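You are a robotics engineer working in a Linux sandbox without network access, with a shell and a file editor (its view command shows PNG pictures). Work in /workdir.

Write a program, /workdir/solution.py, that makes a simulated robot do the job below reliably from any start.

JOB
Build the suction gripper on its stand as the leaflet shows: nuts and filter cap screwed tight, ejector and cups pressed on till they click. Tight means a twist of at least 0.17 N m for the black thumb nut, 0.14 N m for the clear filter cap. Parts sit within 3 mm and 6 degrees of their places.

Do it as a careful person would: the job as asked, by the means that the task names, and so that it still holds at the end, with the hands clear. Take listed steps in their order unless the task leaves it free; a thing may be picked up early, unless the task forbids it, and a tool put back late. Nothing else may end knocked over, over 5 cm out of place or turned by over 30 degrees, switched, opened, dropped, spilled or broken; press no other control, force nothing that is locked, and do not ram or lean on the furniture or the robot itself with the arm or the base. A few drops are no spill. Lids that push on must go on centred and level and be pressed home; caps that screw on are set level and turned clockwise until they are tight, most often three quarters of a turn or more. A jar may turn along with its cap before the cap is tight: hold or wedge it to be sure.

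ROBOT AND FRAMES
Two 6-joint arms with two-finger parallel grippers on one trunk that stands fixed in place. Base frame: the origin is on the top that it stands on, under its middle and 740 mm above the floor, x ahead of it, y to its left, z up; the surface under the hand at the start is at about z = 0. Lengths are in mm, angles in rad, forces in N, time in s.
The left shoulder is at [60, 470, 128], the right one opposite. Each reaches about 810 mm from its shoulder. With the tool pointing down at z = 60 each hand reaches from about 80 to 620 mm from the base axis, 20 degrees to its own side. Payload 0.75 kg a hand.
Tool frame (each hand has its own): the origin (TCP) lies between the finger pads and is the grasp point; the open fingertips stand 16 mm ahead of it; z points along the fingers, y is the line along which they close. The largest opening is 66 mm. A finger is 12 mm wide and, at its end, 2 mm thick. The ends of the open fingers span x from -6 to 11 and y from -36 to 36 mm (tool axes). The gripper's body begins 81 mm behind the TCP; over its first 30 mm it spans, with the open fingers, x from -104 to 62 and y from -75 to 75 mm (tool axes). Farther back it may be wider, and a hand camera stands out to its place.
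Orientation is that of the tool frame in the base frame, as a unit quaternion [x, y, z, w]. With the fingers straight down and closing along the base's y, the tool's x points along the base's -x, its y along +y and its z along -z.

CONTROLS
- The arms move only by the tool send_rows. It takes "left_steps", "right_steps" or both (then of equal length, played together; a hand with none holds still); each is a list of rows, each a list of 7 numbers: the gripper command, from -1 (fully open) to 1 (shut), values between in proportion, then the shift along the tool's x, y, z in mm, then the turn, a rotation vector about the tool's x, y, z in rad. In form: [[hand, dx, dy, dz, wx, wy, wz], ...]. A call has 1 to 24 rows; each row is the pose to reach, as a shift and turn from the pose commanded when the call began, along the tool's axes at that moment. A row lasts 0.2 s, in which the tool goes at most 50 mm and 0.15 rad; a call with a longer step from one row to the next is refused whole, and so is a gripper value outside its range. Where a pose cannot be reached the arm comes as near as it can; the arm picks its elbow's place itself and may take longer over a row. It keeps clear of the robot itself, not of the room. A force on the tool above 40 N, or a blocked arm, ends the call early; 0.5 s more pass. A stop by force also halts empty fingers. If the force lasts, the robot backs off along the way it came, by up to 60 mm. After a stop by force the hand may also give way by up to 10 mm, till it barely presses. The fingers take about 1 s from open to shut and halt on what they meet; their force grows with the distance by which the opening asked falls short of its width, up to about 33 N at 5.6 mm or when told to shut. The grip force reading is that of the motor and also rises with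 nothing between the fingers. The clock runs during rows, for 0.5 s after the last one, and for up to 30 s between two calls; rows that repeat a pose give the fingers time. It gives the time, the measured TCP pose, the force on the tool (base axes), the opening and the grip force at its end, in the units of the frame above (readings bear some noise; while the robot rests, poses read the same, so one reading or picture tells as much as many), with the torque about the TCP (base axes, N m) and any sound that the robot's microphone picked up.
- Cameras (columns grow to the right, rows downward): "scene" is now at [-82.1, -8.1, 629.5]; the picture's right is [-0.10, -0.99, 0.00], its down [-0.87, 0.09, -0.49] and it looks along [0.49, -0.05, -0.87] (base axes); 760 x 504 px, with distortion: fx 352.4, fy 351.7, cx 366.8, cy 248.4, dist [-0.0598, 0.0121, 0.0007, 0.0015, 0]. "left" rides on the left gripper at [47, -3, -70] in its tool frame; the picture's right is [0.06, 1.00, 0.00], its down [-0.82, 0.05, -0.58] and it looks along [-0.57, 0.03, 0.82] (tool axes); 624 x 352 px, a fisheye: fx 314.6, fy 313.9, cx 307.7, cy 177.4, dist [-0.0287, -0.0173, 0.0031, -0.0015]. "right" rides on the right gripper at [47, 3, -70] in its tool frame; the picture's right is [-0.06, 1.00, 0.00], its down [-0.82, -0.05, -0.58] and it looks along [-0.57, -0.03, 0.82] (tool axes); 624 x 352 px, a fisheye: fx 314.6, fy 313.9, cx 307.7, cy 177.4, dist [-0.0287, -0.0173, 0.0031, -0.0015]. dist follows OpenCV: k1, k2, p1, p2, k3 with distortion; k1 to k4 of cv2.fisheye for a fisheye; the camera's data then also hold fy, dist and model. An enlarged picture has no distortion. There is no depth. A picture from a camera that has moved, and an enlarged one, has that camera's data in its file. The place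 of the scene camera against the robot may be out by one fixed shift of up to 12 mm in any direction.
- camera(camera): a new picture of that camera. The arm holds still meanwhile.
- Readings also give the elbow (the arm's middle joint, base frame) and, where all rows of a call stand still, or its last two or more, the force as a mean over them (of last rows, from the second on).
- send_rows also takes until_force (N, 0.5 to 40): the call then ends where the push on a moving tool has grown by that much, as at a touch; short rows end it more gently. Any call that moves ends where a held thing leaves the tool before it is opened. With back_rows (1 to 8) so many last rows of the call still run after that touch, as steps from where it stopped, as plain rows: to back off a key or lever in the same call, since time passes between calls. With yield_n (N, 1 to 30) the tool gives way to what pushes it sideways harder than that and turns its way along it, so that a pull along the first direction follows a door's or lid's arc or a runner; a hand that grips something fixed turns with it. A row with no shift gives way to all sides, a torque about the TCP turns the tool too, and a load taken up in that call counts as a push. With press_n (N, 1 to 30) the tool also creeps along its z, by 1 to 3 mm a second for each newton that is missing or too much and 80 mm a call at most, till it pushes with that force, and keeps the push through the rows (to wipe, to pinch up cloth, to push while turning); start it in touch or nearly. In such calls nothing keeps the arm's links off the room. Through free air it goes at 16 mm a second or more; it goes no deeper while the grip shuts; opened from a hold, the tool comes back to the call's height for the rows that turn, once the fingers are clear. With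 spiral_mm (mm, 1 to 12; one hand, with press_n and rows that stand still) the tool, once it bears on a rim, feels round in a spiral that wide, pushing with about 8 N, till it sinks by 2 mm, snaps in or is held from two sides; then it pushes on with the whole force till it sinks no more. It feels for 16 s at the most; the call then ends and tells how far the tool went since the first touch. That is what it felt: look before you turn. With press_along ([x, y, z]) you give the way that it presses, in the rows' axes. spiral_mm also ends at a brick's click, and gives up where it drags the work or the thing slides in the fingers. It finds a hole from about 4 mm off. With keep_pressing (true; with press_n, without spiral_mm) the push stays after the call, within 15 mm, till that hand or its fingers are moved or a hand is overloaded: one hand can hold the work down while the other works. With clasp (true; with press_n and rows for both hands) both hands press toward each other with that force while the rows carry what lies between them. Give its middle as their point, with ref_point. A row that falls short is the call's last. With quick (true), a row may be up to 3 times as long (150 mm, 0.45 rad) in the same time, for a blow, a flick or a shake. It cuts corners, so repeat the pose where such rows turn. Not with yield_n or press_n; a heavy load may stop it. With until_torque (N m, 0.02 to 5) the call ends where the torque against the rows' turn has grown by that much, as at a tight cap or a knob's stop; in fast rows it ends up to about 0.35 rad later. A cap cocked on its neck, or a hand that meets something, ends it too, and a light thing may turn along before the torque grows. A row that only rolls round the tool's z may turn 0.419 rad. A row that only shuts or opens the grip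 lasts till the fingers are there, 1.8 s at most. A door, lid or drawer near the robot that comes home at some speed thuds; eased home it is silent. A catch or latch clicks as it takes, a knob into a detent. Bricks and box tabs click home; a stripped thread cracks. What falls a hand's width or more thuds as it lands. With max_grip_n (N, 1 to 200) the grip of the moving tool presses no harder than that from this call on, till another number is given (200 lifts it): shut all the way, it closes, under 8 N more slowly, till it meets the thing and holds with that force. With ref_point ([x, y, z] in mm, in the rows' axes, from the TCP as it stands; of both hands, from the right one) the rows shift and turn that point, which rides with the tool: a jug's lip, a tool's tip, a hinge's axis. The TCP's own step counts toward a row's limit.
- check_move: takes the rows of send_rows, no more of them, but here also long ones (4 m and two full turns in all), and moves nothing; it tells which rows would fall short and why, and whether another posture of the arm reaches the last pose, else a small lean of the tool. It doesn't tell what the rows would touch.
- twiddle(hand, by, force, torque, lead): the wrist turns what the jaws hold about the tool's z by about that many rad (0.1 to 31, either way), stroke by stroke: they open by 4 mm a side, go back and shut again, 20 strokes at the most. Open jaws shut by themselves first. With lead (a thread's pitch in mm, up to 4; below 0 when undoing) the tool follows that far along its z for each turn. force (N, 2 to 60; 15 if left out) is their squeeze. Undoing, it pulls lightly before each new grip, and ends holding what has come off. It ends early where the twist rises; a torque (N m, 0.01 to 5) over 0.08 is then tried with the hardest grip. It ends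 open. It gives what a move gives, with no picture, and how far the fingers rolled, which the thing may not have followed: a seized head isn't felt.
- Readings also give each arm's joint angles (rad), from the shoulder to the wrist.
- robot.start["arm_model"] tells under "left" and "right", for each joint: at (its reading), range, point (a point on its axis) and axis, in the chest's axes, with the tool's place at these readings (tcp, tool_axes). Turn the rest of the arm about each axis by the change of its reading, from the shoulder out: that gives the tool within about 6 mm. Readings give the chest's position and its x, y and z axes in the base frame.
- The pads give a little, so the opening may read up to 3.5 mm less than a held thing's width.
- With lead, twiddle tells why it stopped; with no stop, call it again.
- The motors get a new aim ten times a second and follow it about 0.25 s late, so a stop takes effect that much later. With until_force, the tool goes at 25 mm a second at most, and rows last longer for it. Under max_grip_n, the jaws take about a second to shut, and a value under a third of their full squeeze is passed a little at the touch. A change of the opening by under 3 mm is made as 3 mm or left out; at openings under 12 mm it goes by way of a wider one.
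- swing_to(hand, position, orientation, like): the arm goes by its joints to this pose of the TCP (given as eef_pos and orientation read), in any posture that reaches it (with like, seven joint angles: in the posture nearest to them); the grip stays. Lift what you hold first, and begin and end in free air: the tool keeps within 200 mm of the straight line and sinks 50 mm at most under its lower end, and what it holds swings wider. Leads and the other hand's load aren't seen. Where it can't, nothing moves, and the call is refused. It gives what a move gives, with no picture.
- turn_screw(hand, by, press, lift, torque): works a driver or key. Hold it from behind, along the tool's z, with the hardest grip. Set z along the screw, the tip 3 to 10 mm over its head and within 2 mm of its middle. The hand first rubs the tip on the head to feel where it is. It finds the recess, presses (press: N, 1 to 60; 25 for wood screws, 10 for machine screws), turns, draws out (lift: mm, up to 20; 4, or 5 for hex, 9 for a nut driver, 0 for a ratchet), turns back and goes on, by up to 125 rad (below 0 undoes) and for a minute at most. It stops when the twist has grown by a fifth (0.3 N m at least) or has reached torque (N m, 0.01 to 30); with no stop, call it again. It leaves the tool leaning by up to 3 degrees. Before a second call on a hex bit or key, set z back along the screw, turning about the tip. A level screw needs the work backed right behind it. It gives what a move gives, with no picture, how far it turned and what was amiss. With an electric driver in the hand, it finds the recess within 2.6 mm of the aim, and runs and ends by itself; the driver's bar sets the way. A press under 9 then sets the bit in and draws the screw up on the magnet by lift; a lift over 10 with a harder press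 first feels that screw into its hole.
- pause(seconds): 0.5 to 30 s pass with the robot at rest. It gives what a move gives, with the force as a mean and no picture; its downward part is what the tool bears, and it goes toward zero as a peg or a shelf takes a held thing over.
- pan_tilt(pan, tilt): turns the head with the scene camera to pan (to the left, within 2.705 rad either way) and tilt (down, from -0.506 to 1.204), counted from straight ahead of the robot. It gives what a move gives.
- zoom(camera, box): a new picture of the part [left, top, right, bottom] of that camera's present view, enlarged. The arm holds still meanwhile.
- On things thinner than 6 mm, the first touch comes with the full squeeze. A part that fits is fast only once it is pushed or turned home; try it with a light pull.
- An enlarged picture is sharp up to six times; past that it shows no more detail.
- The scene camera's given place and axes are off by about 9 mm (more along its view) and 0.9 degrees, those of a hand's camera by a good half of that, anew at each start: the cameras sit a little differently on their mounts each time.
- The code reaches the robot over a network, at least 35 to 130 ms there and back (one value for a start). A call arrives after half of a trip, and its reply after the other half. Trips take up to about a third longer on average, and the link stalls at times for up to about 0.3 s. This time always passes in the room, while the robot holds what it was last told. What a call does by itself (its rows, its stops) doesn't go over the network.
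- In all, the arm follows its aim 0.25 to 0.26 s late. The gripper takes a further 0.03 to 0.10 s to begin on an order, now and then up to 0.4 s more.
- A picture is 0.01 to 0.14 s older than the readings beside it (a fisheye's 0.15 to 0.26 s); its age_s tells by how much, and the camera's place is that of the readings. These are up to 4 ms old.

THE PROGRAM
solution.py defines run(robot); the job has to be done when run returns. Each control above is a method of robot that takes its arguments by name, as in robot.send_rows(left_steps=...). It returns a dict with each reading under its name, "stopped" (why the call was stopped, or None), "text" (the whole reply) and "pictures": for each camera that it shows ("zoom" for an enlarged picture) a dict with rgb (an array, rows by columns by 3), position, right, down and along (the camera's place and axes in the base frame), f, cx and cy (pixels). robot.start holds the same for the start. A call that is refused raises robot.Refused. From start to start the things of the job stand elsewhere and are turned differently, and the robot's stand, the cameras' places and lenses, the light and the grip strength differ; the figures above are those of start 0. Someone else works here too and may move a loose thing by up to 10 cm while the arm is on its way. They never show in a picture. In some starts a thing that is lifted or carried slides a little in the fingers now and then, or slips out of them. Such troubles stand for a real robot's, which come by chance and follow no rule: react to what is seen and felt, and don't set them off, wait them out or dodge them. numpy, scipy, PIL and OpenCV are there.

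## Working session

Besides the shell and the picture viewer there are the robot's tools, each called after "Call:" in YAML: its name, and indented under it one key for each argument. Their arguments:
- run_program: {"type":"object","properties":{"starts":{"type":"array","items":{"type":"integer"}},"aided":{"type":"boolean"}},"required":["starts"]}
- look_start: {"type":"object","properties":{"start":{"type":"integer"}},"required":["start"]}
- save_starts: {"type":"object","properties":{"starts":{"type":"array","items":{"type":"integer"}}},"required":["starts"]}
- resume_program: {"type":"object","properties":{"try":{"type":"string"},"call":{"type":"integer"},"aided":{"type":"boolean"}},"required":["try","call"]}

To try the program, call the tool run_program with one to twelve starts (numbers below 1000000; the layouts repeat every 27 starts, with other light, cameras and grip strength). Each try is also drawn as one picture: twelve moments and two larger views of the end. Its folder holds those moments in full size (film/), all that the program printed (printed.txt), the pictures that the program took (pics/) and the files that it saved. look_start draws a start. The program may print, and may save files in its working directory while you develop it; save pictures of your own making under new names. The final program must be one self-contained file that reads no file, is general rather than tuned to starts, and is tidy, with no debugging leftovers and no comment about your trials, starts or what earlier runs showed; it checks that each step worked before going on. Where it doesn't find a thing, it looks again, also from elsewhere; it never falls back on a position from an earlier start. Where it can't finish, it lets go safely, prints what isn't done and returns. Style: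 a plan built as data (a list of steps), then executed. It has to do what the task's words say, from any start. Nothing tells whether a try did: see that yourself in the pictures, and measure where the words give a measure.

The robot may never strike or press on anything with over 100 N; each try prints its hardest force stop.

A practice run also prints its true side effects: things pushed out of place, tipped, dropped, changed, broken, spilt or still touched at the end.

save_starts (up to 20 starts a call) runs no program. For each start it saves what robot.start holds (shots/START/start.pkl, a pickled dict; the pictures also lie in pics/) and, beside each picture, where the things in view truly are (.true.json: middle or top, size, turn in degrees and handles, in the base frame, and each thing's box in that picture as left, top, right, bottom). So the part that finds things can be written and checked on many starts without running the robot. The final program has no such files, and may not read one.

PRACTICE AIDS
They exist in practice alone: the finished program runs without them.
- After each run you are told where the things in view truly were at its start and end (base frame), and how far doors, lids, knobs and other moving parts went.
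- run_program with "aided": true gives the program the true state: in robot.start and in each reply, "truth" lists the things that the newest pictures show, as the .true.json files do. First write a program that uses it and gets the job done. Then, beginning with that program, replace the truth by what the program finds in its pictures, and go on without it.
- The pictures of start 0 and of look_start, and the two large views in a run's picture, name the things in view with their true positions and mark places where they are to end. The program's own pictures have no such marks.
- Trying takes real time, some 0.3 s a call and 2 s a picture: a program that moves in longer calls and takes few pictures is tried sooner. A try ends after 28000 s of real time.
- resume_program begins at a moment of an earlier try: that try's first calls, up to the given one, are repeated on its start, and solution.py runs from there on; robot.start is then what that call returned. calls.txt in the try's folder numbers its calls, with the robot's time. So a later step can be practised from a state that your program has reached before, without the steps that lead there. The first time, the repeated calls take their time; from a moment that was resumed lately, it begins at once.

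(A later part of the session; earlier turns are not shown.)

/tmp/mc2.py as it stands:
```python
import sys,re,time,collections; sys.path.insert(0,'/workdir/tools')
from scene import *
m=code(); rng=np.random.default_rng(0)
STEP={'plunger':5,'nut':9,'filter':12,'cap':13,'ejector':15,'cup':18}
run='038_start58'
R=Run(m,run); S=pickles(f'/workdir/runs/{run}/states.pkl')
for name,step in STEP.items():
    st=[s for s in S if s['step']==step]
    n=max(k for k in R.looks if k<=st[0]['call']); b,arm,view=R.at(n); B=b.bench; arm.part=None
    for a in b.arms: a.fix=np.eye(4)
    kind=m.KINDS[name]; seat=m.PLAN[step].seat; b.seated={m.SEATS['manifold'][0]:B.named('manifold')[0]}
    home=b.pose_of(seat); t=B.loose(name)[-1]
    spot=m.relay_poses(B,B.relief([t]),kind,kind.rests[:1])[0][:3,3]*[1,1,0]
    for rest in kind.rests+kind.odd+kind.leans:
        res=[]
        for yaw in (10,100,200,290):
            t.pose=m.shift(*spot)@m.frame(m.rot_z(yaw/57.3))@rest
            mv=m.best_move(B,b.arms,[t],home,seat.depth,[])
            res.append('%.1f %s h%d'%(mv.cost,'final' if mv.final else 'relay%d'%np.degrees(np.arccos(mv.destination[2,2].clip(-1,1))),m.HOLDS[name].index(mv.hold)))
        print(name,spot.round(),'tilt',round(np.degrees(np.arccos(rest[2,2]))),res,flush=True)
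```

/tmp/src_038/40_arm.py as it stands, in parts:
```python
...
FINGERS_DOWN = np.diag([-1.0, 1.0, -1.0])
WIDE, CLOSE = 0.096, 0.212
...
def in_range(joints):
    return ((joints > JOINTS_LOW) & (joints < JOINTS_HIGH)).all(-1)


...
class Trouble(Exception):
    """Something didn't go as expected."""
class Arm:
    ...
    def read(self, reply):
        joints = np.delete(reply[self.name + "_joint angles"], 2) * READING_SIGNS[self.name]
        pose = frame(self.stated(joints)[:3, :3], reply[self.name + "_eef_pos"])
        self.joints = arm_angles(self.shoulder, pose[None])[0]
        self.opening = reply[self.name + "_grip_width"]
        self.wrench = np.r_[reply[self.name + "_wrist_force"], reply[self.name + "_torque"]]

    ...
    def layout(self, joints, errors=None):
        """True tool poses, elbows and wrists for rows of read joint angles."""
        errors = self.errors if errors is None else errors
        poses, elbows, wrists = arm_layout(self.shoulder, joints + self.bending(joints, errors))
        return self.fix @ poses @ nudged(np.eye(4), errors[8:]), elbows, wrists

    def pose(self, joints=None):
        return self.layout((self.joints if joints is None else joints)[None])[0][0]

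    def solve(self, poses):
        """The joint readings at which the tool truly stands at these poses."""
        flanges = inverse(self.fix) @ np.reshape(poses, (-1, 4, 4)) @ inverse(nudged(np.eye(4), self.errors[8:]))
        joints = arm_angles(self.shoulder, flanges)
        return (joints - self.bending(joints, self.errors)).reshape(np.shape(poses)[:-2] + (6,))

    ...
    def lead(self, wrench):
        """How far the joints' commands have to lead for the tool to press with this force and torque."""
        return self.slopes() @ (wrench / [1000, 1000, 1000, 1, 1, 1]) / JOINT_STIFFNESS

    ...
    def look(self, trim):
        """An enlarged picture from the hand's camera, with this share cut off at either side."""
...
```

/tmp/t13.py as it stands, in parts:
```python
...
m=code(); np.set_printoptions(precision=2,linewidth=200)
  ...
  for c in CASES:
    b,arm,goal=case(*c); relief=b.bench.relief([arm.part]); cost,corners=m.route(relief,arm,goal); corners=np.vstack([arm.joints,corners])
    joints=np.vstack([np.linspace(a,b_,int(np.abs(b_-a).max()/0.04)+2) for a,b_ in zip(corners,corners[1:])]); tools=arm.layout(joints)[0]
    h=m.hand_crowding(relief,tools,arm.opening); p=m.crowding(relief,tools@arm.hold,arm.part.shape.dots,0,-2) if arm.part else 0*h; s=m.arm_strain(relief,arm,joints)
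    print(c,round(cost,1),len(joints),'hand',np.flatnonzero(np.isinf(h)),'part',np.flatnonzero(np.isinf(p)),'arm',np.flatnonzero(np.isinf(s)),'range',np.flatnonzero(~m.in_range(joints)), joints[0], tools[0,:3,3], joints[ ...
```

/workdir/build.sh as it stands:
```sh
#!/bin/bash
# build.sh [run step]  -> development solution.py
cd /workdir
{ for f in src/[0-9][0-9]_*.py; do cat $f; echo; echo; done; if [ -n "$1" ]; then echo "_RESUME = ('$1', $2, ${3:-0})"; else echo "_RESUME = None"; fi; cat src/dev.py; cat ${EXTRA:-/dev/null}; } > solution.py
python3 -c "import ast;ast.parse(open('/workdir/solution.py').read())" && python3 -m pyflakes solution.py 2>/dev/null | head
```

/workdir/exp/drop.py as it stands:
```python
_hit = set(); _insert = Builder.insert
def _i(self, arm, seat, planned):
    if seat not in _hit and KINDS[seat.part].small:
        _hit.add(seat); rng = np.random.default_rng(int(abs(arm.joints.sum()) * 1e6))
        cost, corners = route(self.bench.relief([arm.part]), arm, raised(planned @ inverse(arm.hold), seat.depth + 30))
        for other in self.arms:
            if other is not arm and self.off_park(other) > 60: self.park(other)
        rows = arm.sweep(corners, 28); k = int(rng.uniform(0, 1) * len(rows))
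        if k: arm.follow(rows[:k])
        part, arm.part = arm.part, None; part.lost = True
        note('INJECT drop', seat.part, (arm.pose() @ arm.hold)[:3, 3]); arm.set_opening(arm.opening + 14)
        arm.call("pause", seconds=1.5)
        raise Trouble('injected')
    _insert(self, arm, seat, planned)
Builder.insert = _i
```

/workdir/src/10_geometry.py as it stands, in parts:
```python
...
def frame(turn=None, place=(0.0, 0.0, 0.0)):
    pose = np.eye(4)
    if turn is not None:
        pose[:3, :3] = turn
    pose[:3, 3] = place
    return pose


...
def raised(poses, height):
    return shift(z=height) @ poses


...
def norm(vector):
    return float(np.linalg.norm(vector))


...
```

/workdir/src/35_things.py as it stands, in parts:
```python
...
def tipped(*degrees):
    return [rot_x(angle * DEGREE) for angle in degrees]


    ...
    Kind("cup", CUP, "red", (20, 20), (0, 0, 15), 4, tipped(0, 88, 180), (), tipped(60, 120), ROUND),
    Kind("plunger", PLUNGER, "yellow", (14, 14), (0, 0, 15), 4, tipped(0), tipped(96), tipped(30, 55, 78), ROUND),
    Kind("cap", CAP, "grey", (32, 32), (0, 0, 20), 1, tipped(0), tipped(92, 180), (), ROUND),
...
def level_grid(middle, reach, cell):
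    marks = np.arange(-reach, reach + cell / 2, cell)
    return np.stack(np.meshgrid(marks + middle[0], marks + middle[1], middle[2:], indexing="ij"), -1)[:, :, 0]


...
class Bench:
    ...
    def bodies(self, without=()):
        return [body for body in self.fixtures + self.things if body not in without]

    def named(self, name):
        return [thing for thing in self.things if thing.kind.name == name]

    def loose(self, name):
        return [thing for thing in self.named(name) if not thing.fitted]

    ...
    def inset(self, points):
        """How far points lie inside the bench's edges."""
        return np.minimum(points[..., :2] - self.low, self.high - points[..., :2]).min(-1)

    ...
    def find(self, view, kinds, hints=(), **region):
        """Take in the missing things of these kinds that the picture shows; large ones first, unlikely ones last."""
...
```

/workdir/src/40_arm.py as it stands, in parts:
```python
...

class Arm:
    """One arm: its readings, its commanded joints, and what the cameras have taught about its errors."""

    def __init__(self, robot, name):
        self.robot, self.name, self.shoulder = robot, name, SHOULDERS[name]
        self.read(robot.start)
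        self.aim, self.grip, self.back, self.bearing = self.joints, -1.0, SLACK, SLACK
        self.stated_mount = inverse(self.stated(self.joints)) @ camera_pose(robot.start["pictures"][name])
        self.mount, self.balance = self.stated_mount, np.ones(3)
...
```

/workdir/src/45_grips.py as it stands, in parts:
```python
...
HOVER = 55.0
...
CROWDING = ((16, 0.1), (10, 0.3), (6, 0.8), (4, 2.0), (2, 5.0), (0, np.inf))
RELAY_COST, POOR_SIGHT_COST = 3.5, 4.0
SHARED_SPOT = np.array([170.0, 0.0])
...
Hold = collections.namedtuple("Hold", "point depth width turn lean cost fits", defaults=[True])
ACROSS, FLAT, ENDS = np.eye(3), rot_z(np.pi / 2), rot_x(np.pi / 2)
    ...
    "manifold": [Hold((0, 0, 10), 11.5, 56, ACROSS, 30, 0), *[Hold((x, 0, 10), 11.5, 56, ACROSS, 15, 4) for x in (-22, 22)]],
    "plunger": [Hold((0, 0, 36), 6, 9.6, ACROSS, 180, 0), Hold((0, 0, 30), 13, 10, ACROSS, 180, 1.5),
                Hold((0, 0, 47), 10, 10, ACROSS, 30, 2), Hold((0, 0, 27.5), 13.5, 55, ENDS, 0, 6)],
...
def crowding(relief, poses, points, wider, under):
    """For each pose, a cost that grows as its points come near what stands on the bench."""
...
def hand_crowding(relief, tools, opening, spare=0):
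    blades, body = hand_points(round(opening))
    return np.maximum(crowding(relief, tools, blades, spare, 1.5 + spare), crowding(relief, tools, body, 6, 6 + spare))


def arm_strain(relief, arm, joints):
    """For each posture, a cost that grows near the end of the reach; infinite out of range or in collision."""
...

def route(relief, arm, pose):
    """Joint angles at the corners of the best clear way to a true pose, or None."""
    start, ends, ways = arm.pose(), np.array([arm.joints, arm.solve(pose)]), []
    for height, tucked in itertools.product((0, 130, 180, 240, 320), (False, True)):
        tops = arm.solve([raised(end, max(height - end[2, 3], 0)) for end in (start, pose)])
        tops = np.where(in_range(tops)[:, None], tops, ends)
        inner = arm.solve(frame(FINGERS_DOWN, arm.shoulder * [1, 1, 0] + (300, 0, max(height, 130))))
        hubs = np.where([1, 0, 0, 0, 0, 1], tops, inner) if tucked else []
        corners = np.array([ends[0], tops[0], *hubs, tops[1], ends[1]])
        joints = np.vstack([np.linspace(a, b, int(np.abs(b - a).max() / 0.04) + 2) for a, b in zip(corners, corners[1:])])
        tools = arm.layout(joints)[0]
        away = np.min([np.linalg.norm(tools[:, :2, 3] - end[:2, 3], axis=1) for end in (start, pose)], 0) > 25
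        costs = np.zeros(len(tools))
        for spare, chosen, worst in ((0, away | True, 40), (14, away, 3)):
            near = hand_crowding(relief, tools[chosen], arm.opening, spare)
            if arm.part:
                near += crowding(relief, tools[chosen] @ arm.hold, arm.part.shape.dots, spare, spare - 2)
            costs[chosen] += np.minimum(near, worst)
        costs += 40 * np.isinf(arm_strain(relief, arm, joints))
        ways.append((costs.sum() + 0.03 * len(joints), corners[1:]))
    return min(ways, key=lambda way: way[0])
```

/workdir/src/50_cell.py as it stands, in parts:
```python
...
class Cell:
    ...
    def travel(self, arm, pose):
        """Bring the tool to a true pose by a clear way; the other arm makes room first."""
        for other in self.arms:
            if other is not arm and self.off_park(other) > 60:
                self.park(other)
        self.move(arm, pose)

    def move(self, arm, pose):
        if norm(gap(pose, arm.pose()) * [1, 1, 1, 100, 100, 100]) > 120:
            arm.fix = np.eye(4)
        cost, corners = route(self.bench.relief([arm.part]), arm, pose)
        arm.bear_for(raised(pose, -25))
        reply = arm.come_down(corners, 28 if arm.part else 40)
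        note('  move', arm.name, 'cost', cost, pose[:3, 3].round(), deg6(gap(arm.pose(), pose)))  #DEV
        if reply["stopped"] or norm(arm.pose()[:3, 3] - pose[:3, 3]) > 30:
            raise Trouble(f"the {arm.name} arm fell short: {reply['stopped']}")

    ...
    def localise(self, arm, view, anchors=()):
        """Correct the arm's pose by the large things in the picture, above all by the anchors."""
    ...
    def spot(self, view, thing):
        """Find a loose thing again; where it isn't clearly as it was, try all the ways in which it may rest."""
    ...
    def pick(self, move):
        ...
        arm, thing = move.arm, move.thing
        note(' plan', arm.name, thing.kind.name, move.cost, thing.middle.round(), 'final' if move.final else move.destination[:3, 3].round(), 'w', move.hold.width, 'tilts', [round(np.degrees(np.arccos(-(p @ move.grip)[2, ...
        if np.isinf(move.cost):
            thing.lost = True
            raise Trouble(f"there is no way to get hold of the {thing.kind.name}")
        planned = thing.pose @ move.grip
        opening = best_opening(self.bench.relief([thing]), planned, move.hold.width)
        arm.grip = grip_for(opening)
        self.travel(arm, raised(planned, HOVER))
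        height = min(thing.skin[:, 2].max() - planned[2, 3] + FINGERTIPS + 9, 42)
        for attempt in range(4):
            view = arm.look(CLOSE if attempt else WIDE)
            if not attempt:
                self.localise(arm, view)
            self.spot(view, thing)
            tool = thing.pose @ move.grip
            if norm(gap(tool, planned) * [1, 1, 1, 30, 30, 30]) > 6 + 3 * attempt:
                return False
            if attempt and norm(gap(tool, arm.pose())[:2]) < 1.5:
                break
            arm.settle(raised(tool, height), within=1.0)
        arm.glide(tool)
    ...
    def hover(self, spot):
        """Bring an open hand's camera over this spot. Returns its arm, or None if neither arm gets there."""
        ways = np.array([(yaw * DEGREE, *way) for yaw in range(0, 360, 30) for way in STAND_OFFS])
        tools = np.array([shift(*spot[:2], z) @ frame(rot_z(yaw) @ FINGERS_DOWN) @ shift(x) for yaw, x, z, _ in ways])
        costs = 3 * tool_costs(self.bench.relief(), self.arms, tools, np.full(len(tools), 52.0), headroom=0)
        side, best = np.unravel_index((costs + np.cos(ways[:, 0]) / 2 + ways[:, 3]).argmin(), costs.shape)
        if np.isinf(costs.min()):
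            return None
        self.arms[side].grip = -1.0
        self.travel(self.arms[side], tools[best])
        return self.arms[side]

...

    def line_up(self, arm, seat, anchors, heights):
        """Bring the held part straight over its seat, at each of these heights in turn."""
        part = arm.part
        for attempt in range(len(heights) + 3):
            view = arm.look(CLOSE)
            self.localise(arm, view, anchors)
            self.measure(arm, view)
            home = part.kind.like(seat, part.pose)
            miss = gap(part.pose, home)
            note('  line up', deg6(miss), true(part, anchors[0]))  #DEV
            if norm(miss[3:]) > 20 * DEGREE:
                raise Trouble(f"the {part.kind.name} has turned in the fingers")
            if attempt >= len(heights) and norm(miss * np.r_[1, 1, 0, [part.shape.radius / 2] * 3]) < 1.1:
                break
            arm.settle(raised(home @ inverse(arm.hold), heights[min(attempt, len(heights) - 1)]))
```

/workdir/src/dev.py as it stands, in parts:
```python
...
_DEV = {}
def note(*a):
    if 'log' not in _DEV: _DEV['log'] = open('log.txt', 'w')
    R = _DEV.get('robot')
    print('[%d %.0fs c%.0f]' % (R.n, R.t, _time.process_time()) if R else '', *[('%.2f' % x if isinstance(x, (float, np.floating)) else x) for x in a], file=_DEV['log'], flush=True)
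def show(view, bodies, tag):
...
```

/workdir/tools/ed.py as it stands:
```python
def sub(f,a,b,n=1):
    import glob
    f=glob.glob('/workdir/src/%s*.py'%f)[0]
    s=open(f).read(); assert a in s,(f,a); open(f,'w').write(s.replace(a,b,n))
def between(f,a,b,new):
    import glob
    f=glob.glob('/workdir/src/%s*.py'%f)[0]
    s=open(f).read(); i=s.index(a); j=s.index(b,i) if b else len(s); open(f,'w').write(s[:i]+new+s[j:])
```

```bash
cd /workdir; python3 - <<'E'
exec(open('tools/ed.py').read())
between('45','def route(',None,'''def way_costs(relief, arm, corners):
    """What each posture costs along straight stretches in joint space; a collision costs COLLISION or more."""
    joints = np.vstack([np.linspace(a, b, int(np.abs(b - a).max() / 0.04) + 2) for a, b in zip(corners, corners[1:])])
    tools = arm.layout(joints)[0]
    away = np.min([np.linalg.norm(tools[:, :2, 3] - end[:2, 3], axis=1) for end in tools[[0, -1]]], 0) > 25
    costs = 0.03 + COLLISION * np.isinf(arm_strain(relief, arm, joints))
    for spare, chosen, worst in ((0, away | True, COLLISION), (14, away, 3)):
        near = hand_crowding(relief, tools[chosen], arm.opening, spare)
        if arm.part:
            near += crowding(relief, tools[chosen] @ arm.hold, arm.part.shape.dots, spare, spare - 2)
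        costs[chosen] += np.minimum(near, worst)
    return costs


def route(relief, arm, pose):
    """Joint angles at the corners of the best clear way to a true pose: straight, higher, or by way of a hub."""
    start, ends, ways = arm.pose(), np.array([arm.joints, arm.solve(pose)]), []
    for height in (0, 130, 180, 240, 320):
        tops = arm.solve([raised(end, max(height - end[2, 3], 0)) for end in (start, pose)])
        tops = np.where(in_range(tops)[:, None], tops, ends)
        hub = arm.solve(frame(FINGERS_DOWN, (295, 0.6 * arm.shoulder[1], max(height, 130))))
        for hubs in ([], np.where([1, 0, 0, 0, 0, 1], tops, hub), np.where([0, 0, 0, 0, 0, 1], tops, hub)):
            corners = np.array([ends[0], tops[0], *hubs, tops[1], ends[1]])
            ways.append((way_costs(relief, arm, corners), corners[1:]))
    costs, corners = min(ways, key=lambda way: way[0].sum())
    _DEV['cost'] = costs.sum()  #DEV
    if (costs[ROUTE_ENDS:-ROUTE_ENDS] >= COLLISION).any():
        raise Trouble(f"there is no clear way for the {arm.name} arm")
    return corners
''')
sub('45','RELAY_COST, POOR_SIGHT_COST = 3.5, 4.0','RELAY_COST, POOR_SIGHT_COST, COLLISION = 3.5, 4.0, 40.0\nROUTE_ENDS = 10')
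sub('50','cost, corners = route(','corners = route(')
sub('50',"'cost', cost,","'cost', _DEV['cost'],")
sub('45','Hold((0, 0, 30), 13, 10, ACROSS, 180, 1.5),','Hold((0, 0, 29), 12.5, 10, ACROSS, 180, 1.5),\n                Hold((0, 0, 29), 14.4, 10, ACROSS, 60, 2),')
sub('35','tipped(30, 55, 78)','tipped(30, 55, 78, 114, 135)')
between('50','''        if np.isinf(costs.min()):
            return None''','''    def line_up(''','''        if costs.min() < 8:
            with contextlib.suppress(NoWay):
                self.arms[side].grip = -1.0
                self.travel(self.arms[side], tools[best])
                return self.arms[side]
        return None

    def search(self, kind, hints=()):
        """Look for one more thing of this kind with the hand cameras: at each lead, and near the last trouble.

        If none is left to go on with, look all over the bench.
        """
        bench, known, visited = self.bench, len(self.bench.named(kind.name)), []
        grid = sorted(level_grid((260, 0, 0), 480, 160).reshape(-1, 3), key=lambda spot: norm(spot[:2] - self.last_place))
        while len(bench.named(kind.name)) == known and len(visited) < (5 if bench.loose(kind.name) else 50):
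            leads = [lead.middle for lead in sorted(bench.leads, key=bench.credit, reverse=True) if lead.kind is kind]
            spots = [spot for spot in leads + grid
                     if bench.inset(spot) > 15 and all(norm((spot - other)[:2]) > 50 for other in visited)]
            if not spots:
                break
            visited.append(spots[0])
            note('  search', spots[0].round(), len(leads))  #DEV
            if arm := self.hover(spots[0]):
                self.localise(arm, wide := arm.look(WIDE))
                for view in (arm.look(CLOSE), wide):
                    bench.find(view, [kind], hints, middle=spots[0], reach=160)
                    show(view, bench.bodies(), 'search%d' % view.f)  #DEV
        if not bench.loose(kind.name):
            raise Trouble(f"no {kind.name} is to be seen")

''')
sub('45','raise Trouble(f"there is no clear way','raise NoWay(f"there is no clear way')
sub('40','''class Arm:''','''class NoWay(Trouble):
    """The arm can't get there without touching something."""


class Arm:''')
sub('50','''        self.travel(arm, raised(planned, HOVER))
''','''        try:
            self.travel(arm, raised(planned, HOVER))
        except NoWay:
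            self.failures.append(planned)
            return False
''')
E
sed -i 's/cost, corners = route(/corners = route(/' exp/drop.py
python3 - <<'E'
s=open('/tmp/t13.py').read()
s=s.replace("cost,corners=m.route(relief,arm,goal);","corners=m.route(relief,arm,goal); cost=m._DEV['cost'];").replace("else 0*h","else np.zeros(len(h))")
open('/tmp/t13.py','w').write(s)
E
time python3 /tmp/t13.py | cut -c1-130; python3 /tmp/mc2.py | grep plunger
```

```text
('038_start60', 684, 685, 'right') 204.9 162 hand [] part [] arm [0 1 2 3 4] range [0 1 2 3 4] [ 0.9   1.12  0.2   0.88  1.7  -1.3
('038_start62', 77, 78, 'left') 47.3 54 hand [] part [0] arm [] range [] [-1.33 -0.01  2.37  0.09  0.89  0.08] [130.29 237.95  19.
('038_start64', 893, 894, 'right') 161.5 49 hand [] part [] arm [0 1 2 3] range [0 1 2 3] [ 0.94  1.01  0.25  0.56  1.85 -1.48] [3
('038_start82', 126, 127, 'right') 2.9 96 hand [] part [] arm [] range [] [ 0.2  -0.11  1.64  0.04  1.61  0.18] [ 379.17 -400.28  
('038_start84', 37, 39, 'left') 48.2 58 hand [] part [0] arm [] range [] [-1.56 -0.02  2.38  0.03  0.9   0.11] [ 71.8  230.    20.
('035_start61', 867, 868, 'right') 1.8 59 hand [] part [] arm [] range [] [ 0.86 -0.12  1.42 -0.01  1.9  -0.08] [ 254.57 -237.49  
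('035_start66', 722, 723, 'right') 44.2 111 hand [] part [0] arm [] range [] [ 0.86  1.    0.6   0.97  1.51 -1.55] [316.48  94.13 
('041_start114', 284, 286, 'right') 2.9 96 hand [] part [] arm [] range [] [ 0.22 -0.09  1.6  -0.03  1.66  0.14] [ 378.28 -398.06 
('041_start114', 292, 293, 'right') 2.9 96 hand [] part [] arm [] range [] [-0.   -0.37  2.35 -0.01  1.19  2.52] [ 277.77 -468.27 
('041_start114', 310, 311, 'right') 4.9 108 hand [] part [] arm [] range [] [-0.04 -1.08  2.55 -0.01  1.71  2.49] [ 117.71 -469.38
plunger [ -10. -150.    0.] tilt 0 ['0.6 final h0', '0.6 final h0', '0.6 final h0', '0.6 final h0']
plunger [ -10. -150.    0.] tilt 96 ['11.4 relay96 h1', '6.3 final h2', '11.4 relay96 h1', '6.0 final h2']
plunger [ -10. -150.    0.] tilt 30 ['1.1 final h0', '0.6 final h0', '1.1 final h0', '0.6 final h0']
plunger [ -10. -150.    0.] tilt 55 ['5.3 final h0', '1.0 final h0', '4.3 final h0', '1.0 final h0']
plunger [ -10. -150.    0.] tilt 78 ['4.4 final h0', '2.4 final h0', '11.4 relay96 h1', '1.9 final h0']
plunger [ -10. -150.    0.] tilt 114 ['11.4 relay96 h1', '7.8 final h1', '12.9 relay96 h1', '7.5 final h1']
plunger [ -10. -150.    0.] tilt 135 ['11.6 relay96 h1', '11.6 relay96 h1', '14.2 relay96 h1', '11.6 relay96 h1']
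real	0m4.810s
user	0m4.821s
sys	0m0.153s
```

```bash
cd /workdir; EXTRA=exp/drop.py ./build.sh
```

```text
(no output)
```

Call:
run_program:
  starts: [108,110,112,114]
  aided: true

```text
start 108: the program ran to its end; ended at 416 s after 294 calls; force stops 0; side effects: none; picture: runs/042_start108/film.png
truly, at the start (base frame, mm): blue manifold middle [228.0, 283.0, 23.0], turned -70.0 degrees; keeper plate middle [372.0, 337.0, 16.0], turned -95.0 degrees; white filter middle [394.0, -463.0, 11.0], turned 176.0 degrees; brass plunger middle [378.0, -38.0, 28.0], turned 132.0 degrees; brass plunger middle [69.0, -18.0, 28.0], turned -166.0 degrees; brass plunger middle [410.0, -103.0, 28.0], turned -139.0 degrees; brass plunger middle [275.0, -398.0, 28.0], turned -137.0 degrees; black thumb nut middle [186.0, -165.0, 8.0], turned 23.0 degrees; black thumb nut middle [204.0, -49.0, 8.0], turned 32.0 degrees; clear filter cap middle [470.0, -174.0, 18.0], turned 10.0 degrees; vacuum ejector middle [95.0, -278.0, 9.0], turned -141.0 degrees; red suction cup middle [201.0, -1.0, 10.0], turned 153.0 degrees; red suction cup middle [331.0, -416.0, 10.0], turned 6.0 degrees; red suction cup middle [213.0, -123.0, 10.0], turned -35.0 degrees; red suction cup middle [159.0, -59.0, 10.0], turned -91.0 degrees; leaflet middle [559.0, 80.0, 133.0], turned -97.0 degrees
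truly, at the end (base frame, mm): blue manifold middle [295.0, 29.0, 51.0], turned -90.0 degrees; keeper plate middle [372.0, 337.0, 16.0], turned -95.0 degrees; white filter middle [394.0, -463.0, 11.0], turned 176.0 degrees; brass plunger middle [418.0, -31.0, 7.0], turned 93.0 degrees; brass plunger middle [234.0, 5.0, 7.0], turned 29.0 degrees; brass plunger middle [312.0, 97.0, 64.0], turned -98.0 degrees; brass plunger middle [312.0, 47.0, 64.0], turned 105.0 degrees; black thumb nut middle [186.0, -165.0, 8.0], turned 23.0 degrees; black thumb nut middle [140.0, 88.0, 8.0], turned -178.0 degrees; clear filter cap middle [470.0, -174.0, 18.0], turned 10.0 degrees; vacuum ejector middle [95.0, -278.0, 9.0], turned -141.0 degrees; red suction cup middle [73.0, -140.0, 10.0], turned 85.0 degrees; red suction cup middle [331.0, -416.0, 10.0], turned 6.0 degrees; red suction cup middle [213.0, -123.0, 10.0], turned -35.0 degrees; red suction cup middle [159.0, -59.0, 10.0], turned -91.0 degrees; fittings holder middle [380.0, -260.0, 7.0], turned -90.0 degrees
put in plunger 1: injected
put in plunger 2: injected
put in plunger 3: injected
put in plunger 3: there is no way to get hold of the plunger
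put in plunger 3: there is no way to get hold of the plunger
put in plunger 3: there is no way to get hold of the plunger
put in plunger 3: there is no way to get hold of the plunger
put in plunger 3: there is no way to get hold of the plunger
put in plunger 3: there is no way to get hold of the plunger
put in plunger 3: there is no way to get hold of the plunger
Not done: put in plunger 3; put in plunger 4; lay on the keeper plate; set on nut 1; set on nut 2; screw nut 1 tight; screw nut 2 tight; put on the filter; set on the filter cap; screw the filter cap tight; press in the ejector; press on cup 1; press on cup 2; press on cup 3; press on cup 4; take the hands clear

start 110: the program ran to its end; ended at 3100 s after 1611 calls; force stops 0; side effects: none; picture: runs/042_start110/film.png
truly, at the start (base frame, mm): blue manifold middle [206.0, 237.0, 23.0], turned -123.0 degrees; keeper plate middle [361.0, 252.0, 16.0], turned -92.0 degrees; white filter middle [331.0, -327.0, 11.0], turned -151.0 degrees; brass plunger middle [527.0, -184.0, 28.0], turned 82.0 degrees; brass plunger middle [489.0, -262.0, 28.0], turned -53.0 degrees; brass plunger middle [123.0, -64.0, 28.0], turned 3.0 degrees; brass plunger middle [217.0, -125.0, 28.0], turned 92.0 degrees; black thumb nut middle [211.0, -70.0, 8.0], turned -161.0 degrees; black thumb nut middle [442.0, -314.0, 8.0], turned -13.0 degrees; clear filter cap middle [376.0, -187.0, 32.0], turned -92.0 degrees; vacuum ejector middle [243.0, -410.0, 9.0], turned 43.0 degrees; red suction cup middle [176.0, -201.0, 10.0], turned 85.0 degrees; red suction cup middle [385.0, -65.0, 10.0], turned 62.0 degrees; red suction cup middle [181.0, -16.0, 10.0], turned -35.0 degrees; red suction cup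 middle [280.0, 38.0, 22.0], turned 172.0 degrees; fittings holder middle [380.0, -260.0, 7.0], turned -90.0 degrees
truly, at the end (base frame, mm): blue manifold middle [295.0, 29.0, 51.0], turned -90.0 degrees; keeper plate middle [295.0, 71.0, 55.0], turned 90.0 degrees; white filter middle [295.0, -72.0, 67.0], turned -54.0 degrees; brass plunger middle [279.0, 47.0, 64.0], turned 21.0 degrees; brass plunger middle [311.0, 47.0, 64.0], turned -127.0 degrees; brass plunger middle [311.0, 97.0, 64.0], turned -22.0 degrees; brass plunger middle [279.0, 97.0, 64.0], turned -59.0 degrees; black thumb nut middle [296.0, 133.0, 67.0], turned 70.0 degrees; black thumb nut middle [295.0, 11.0, 66.0], turned 116.0 degrees; clear filter cap middle [294.0, -72.0, 66.0], turned -80.0 degrees; vacuum ejector middle [290.0, -42.0, 72.0], turned -90.0 degrees; red suction cup middle [176.0, -201.0, 10.0], turned 85.0 degrees; red suction cup middle [385.0, -65.0, 10.0], turned 62.0 degrees; red suction cup middle [188.0, 36.0, 14.0], turned 30.0 degrees; red suction cup middle [30.0, 140.0, 10.0], turned -81.0 degrees; fittings holder middle [380.0, -260.0, 7.0], turned -90.0 degrees
put in plunger 1: injected
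put in plunger 2: injected
put in plunger 3: injected
put in plunger 4: injected
set on nut 1: injected
set on nut 2: injected
put on the filter: injected
set on the filter cap: injected
press in the ejector: the ejector isn't where it was
press in the ejector: injected
press in the ejector: no ejector is to be seen
press in the ejector: the ejector isn't where it was
press in the ejector: no ejector is to be seen
press in the ejector: no ejector is to be seen
press in the ejector: no ejector is to be seen
press in the ejector: no ejector is to be seen
Not done: press in the ejector; press on cup 1; press on cup 2; press on cup 3; press on cup 4; take the hands clear

start 112: the program ran to its end; ended at 543 s after 387 calls; force stops 0; side effects: none; picture: runs/042_start112/film.png
truly, at the start (base frame, mm): blue manifold middle [6.0, 293.0, 23.0], turned -12.0 degrees; keeper plate middle [286.0, 254.0, 16.0], turned -98.0 degrees; white filter middle [112.0, -12.0, 11.0], turned 108.0 degrees; brass plunger middle [400.0, -214.0, 28.0], turned 48.0 degrees; brass plunger middle [41.0, -127.0, 28.0], turned -128.0 degrees; brass plunger middle [-47.0, -129.0, 28.0], turned -140.0 degrees; brass plunger middle [487.0, -175.0, 28.0], turned -180.0 degrees; black thumb nut middle [96.0, -92.0, 8.0], turned 123.0 degrees; black thumb nut middle [277.0, 71.0, 8.0], turned -161.0 degrees; clear filter cap middle [342.0, -326.0, 18.0], turned -40.0 degrees; vacuum ejector middle [250.0, -455.0, 9.0], turned -179.0 degrees; red suction cup middle [123.0, 117.0, 14.0], turned -150.0 degrees; red suction cup middle [339.0, -419.0, 10.0], turned -180.0 degrees; red suction cup middle [259.0, 8.0, 10.0], turned -68.0 degrees; red suction cup middle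 [223.0, -222.0, 10.0], turned 112.0 degrees; keeper rest middle [286.0, 254.0, 6.0], turned -98.0 degrees
truly, at the end (base frame, mm): blue manifold middle [195.0, 29.0, 51.0], turned -90.0 degrees; keeper plate middle [286.0, 254.0, 16.0], turned -98.0 degrees; white filter middle [112.0, -12.0, 11.0], turned 108.0 degrees; brass plunger middle [179.0, 97.0, 64.0], turned -87.0 degrees; brass plunger middle [212.0, 97.0, 64.0], turned -84.0 degrees; brass plunger middle [143.0, 136.0, 7.0], turned -13.0 degrees; brass plunger middle [211.0, 47.0, 64.0], turned 134.0 degrees; black thumb nut middle [96.0, -92.0, 8.0], turned 123.0 degrees; black thumb nut middle [277.0, 71.0, 8.0], turned -161.0 degrees; clear filter cap middle [342.0, -326.0, 18.0], turned -40.0 degrees; vacuum ejector middle [250.0, -455.0, 9.0], turned -179.0 degrees; red suction cup middle [56.0, 230.0, 10.0], turned -90.0 degrees; red suction cup middle [339.0, -419.0, 10.0], turned -180.0 degrees; red suction cup middle [26.0, 135.0, 10.0], turned -83.0 degrees; red suction cup middle [223.0, -222.0, 10.0], turned 112.0 degrees; fittings holder middle [280.0, -260.0, 7.0], turned -90.0 degrees
set the manifold on the stand: the manifold slipped out of the fingers
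put in plunger 1: injected
put in plunger 2: injected
put in plunger 3: injected
put in plunger 4: injected
put in plunger 4: there is no way to get hold of the plunger
put in plunger 4: there is no way to get hold of the plunger
put in plunger 4: there is no way to get hold of the plunger
put in plunger 4: there is no way to get hold of the plunger
put in plunger 4: there is no way to get hold of the plunger
put in plunger 4: there is no way to get hold of the plunger
put in plunger 4: there is no way to get hold of the plunger
Not done: put in plunger 4; lay on the keeper plate; set on nut 1; set on nut 2; screw nut 1 tight; screw nut 2 tight; put on the filter; set on the filter cap; screw the filter cap tight; press in the ejector; press on cup 1; press on cup 2; press on cup 3; press on cup 4; take the hands clear

start 114: the program ran to its end; ended at 3120 s after 1764 calls; force stops 0; side effects: gr cup1 on the floor; picture: runs/042_start114/film.png
truly, at the start (base frame, mm): blue manifold middle [130.0, 223.0, 23.0], turned 70.0 degrees; keeper plate middle [295.0, 326.0, 16.0], turned -106.0 degrees; white filter middle [191.0, -65.0, 11.0], turned -107.0 degrees; brass plunger middle [133.0, 22.0, 28.0], turned -77.0 degrees; brass plunger middle [215.0, 11.0, 28.0], turned 40.0 degrees; brass plunger middle [151.0, -328.0, 28.0], turned 45.0 degrees; brass plunger middle [231.0, -425.0, 28.0], turned 175.0 degrees; black thumb nut middle [307.0, -6.0, 20.0], turned -72.0 degrees; black thumb nut middle [475.0, -263.0, 8.0], turned 36.0 degrees; clear filter cap middle [194.0, -214.0, 18.0], turned -105.0 degrees; vacuum ejector middle [527.0, -132.0, 9.0], turned -30.0 degrees; red suction cup middle [323.0, -287.0, 10.0], turned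 10.0 degrees; red suction cup middle [203.0, -121.0, 10.0], turned 1.0 degrees; red suction cup middle [403.0, -442.0, 10.0], turned -126.0 degrees; red suction cup middle [314.0, -130.0, 10.0], turned -105.0 degrees; leaflet middle [532.0, 188.0, 133.0], turned -83.0 degrees
truly, at the end (base frame, mm): 
put in plunger 1: injected
put in plunger 2: injected
put in plunger 3: injected
put in plunger 4: injected
set on nut 1: injected
set on nut 1: the nut isn't where it was
set on nut 2: injected
put on the filter: injected
set on the filter cap: injected
press in the ejector: injected
press on cup 1: injected
press on cup 2: injected
press on cup 3: injected
press on cup 4: no cup is to be seen
press on cup 4: no cup is to be seen
press on cup 4: no cup is to be seen
press on cup 4: no cup is to be seen
press on cup 4: there is no clear way for the right arm
press on cup 4: there is no clear way for the right arm
press on cup 4: there is no clear way for the right arm
press on cup 4: there is no clear way for the right arm
Not done: press on cup 4; take the hands clear
```

```bash
cd /workdir; ls; cat build.sh; wc -l src/*; ls runs | tail -20
```

```text
build.sh
exp
pics
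runs
shots
solution.py
src
start0
tools
#!/bin/bash
# build.sh [run step]  -> development solution.py
cd /workdir
{ for f in src/[0-9][0-9]_*.py; do cat $f; echo; echo; done; if [ -n "$1" ]; then echo "_RESUME = ('$1', $2, ${3:-0})"; else echo "_RESUME = None"; fi; cat src/dev.py; cat ${EXTRA:-/dev/null}; } > solution.py
python3 -c "import ast;ast.parse(open('/workdir/solution.py').read())" && python3 -m pyflakes solution.py 2>/dev/null | head
    18 src/00_head.py
    96 src/10_geometry.py
   198 src/20_solids.py
    79 src/25_drawings.py
   305 src/30_views.py
   284 src/35_things.py
   320 src/40_arm.py
   206 src/45_grips.py
   332 src/50_cell.py
   279 src/60_plan.py
   101 src/dev.py
    42 src/kin0.py
  2260 total
038_start59
038_start60
038_start62
038_start64
038_start65
038_start82
038_start84
038_start88
038_start90
038_start94
039_start90
040_start90
041_start108
041_start110
041_start112
041_start114
042_start108
042_start110
042_start112
042_start114
```

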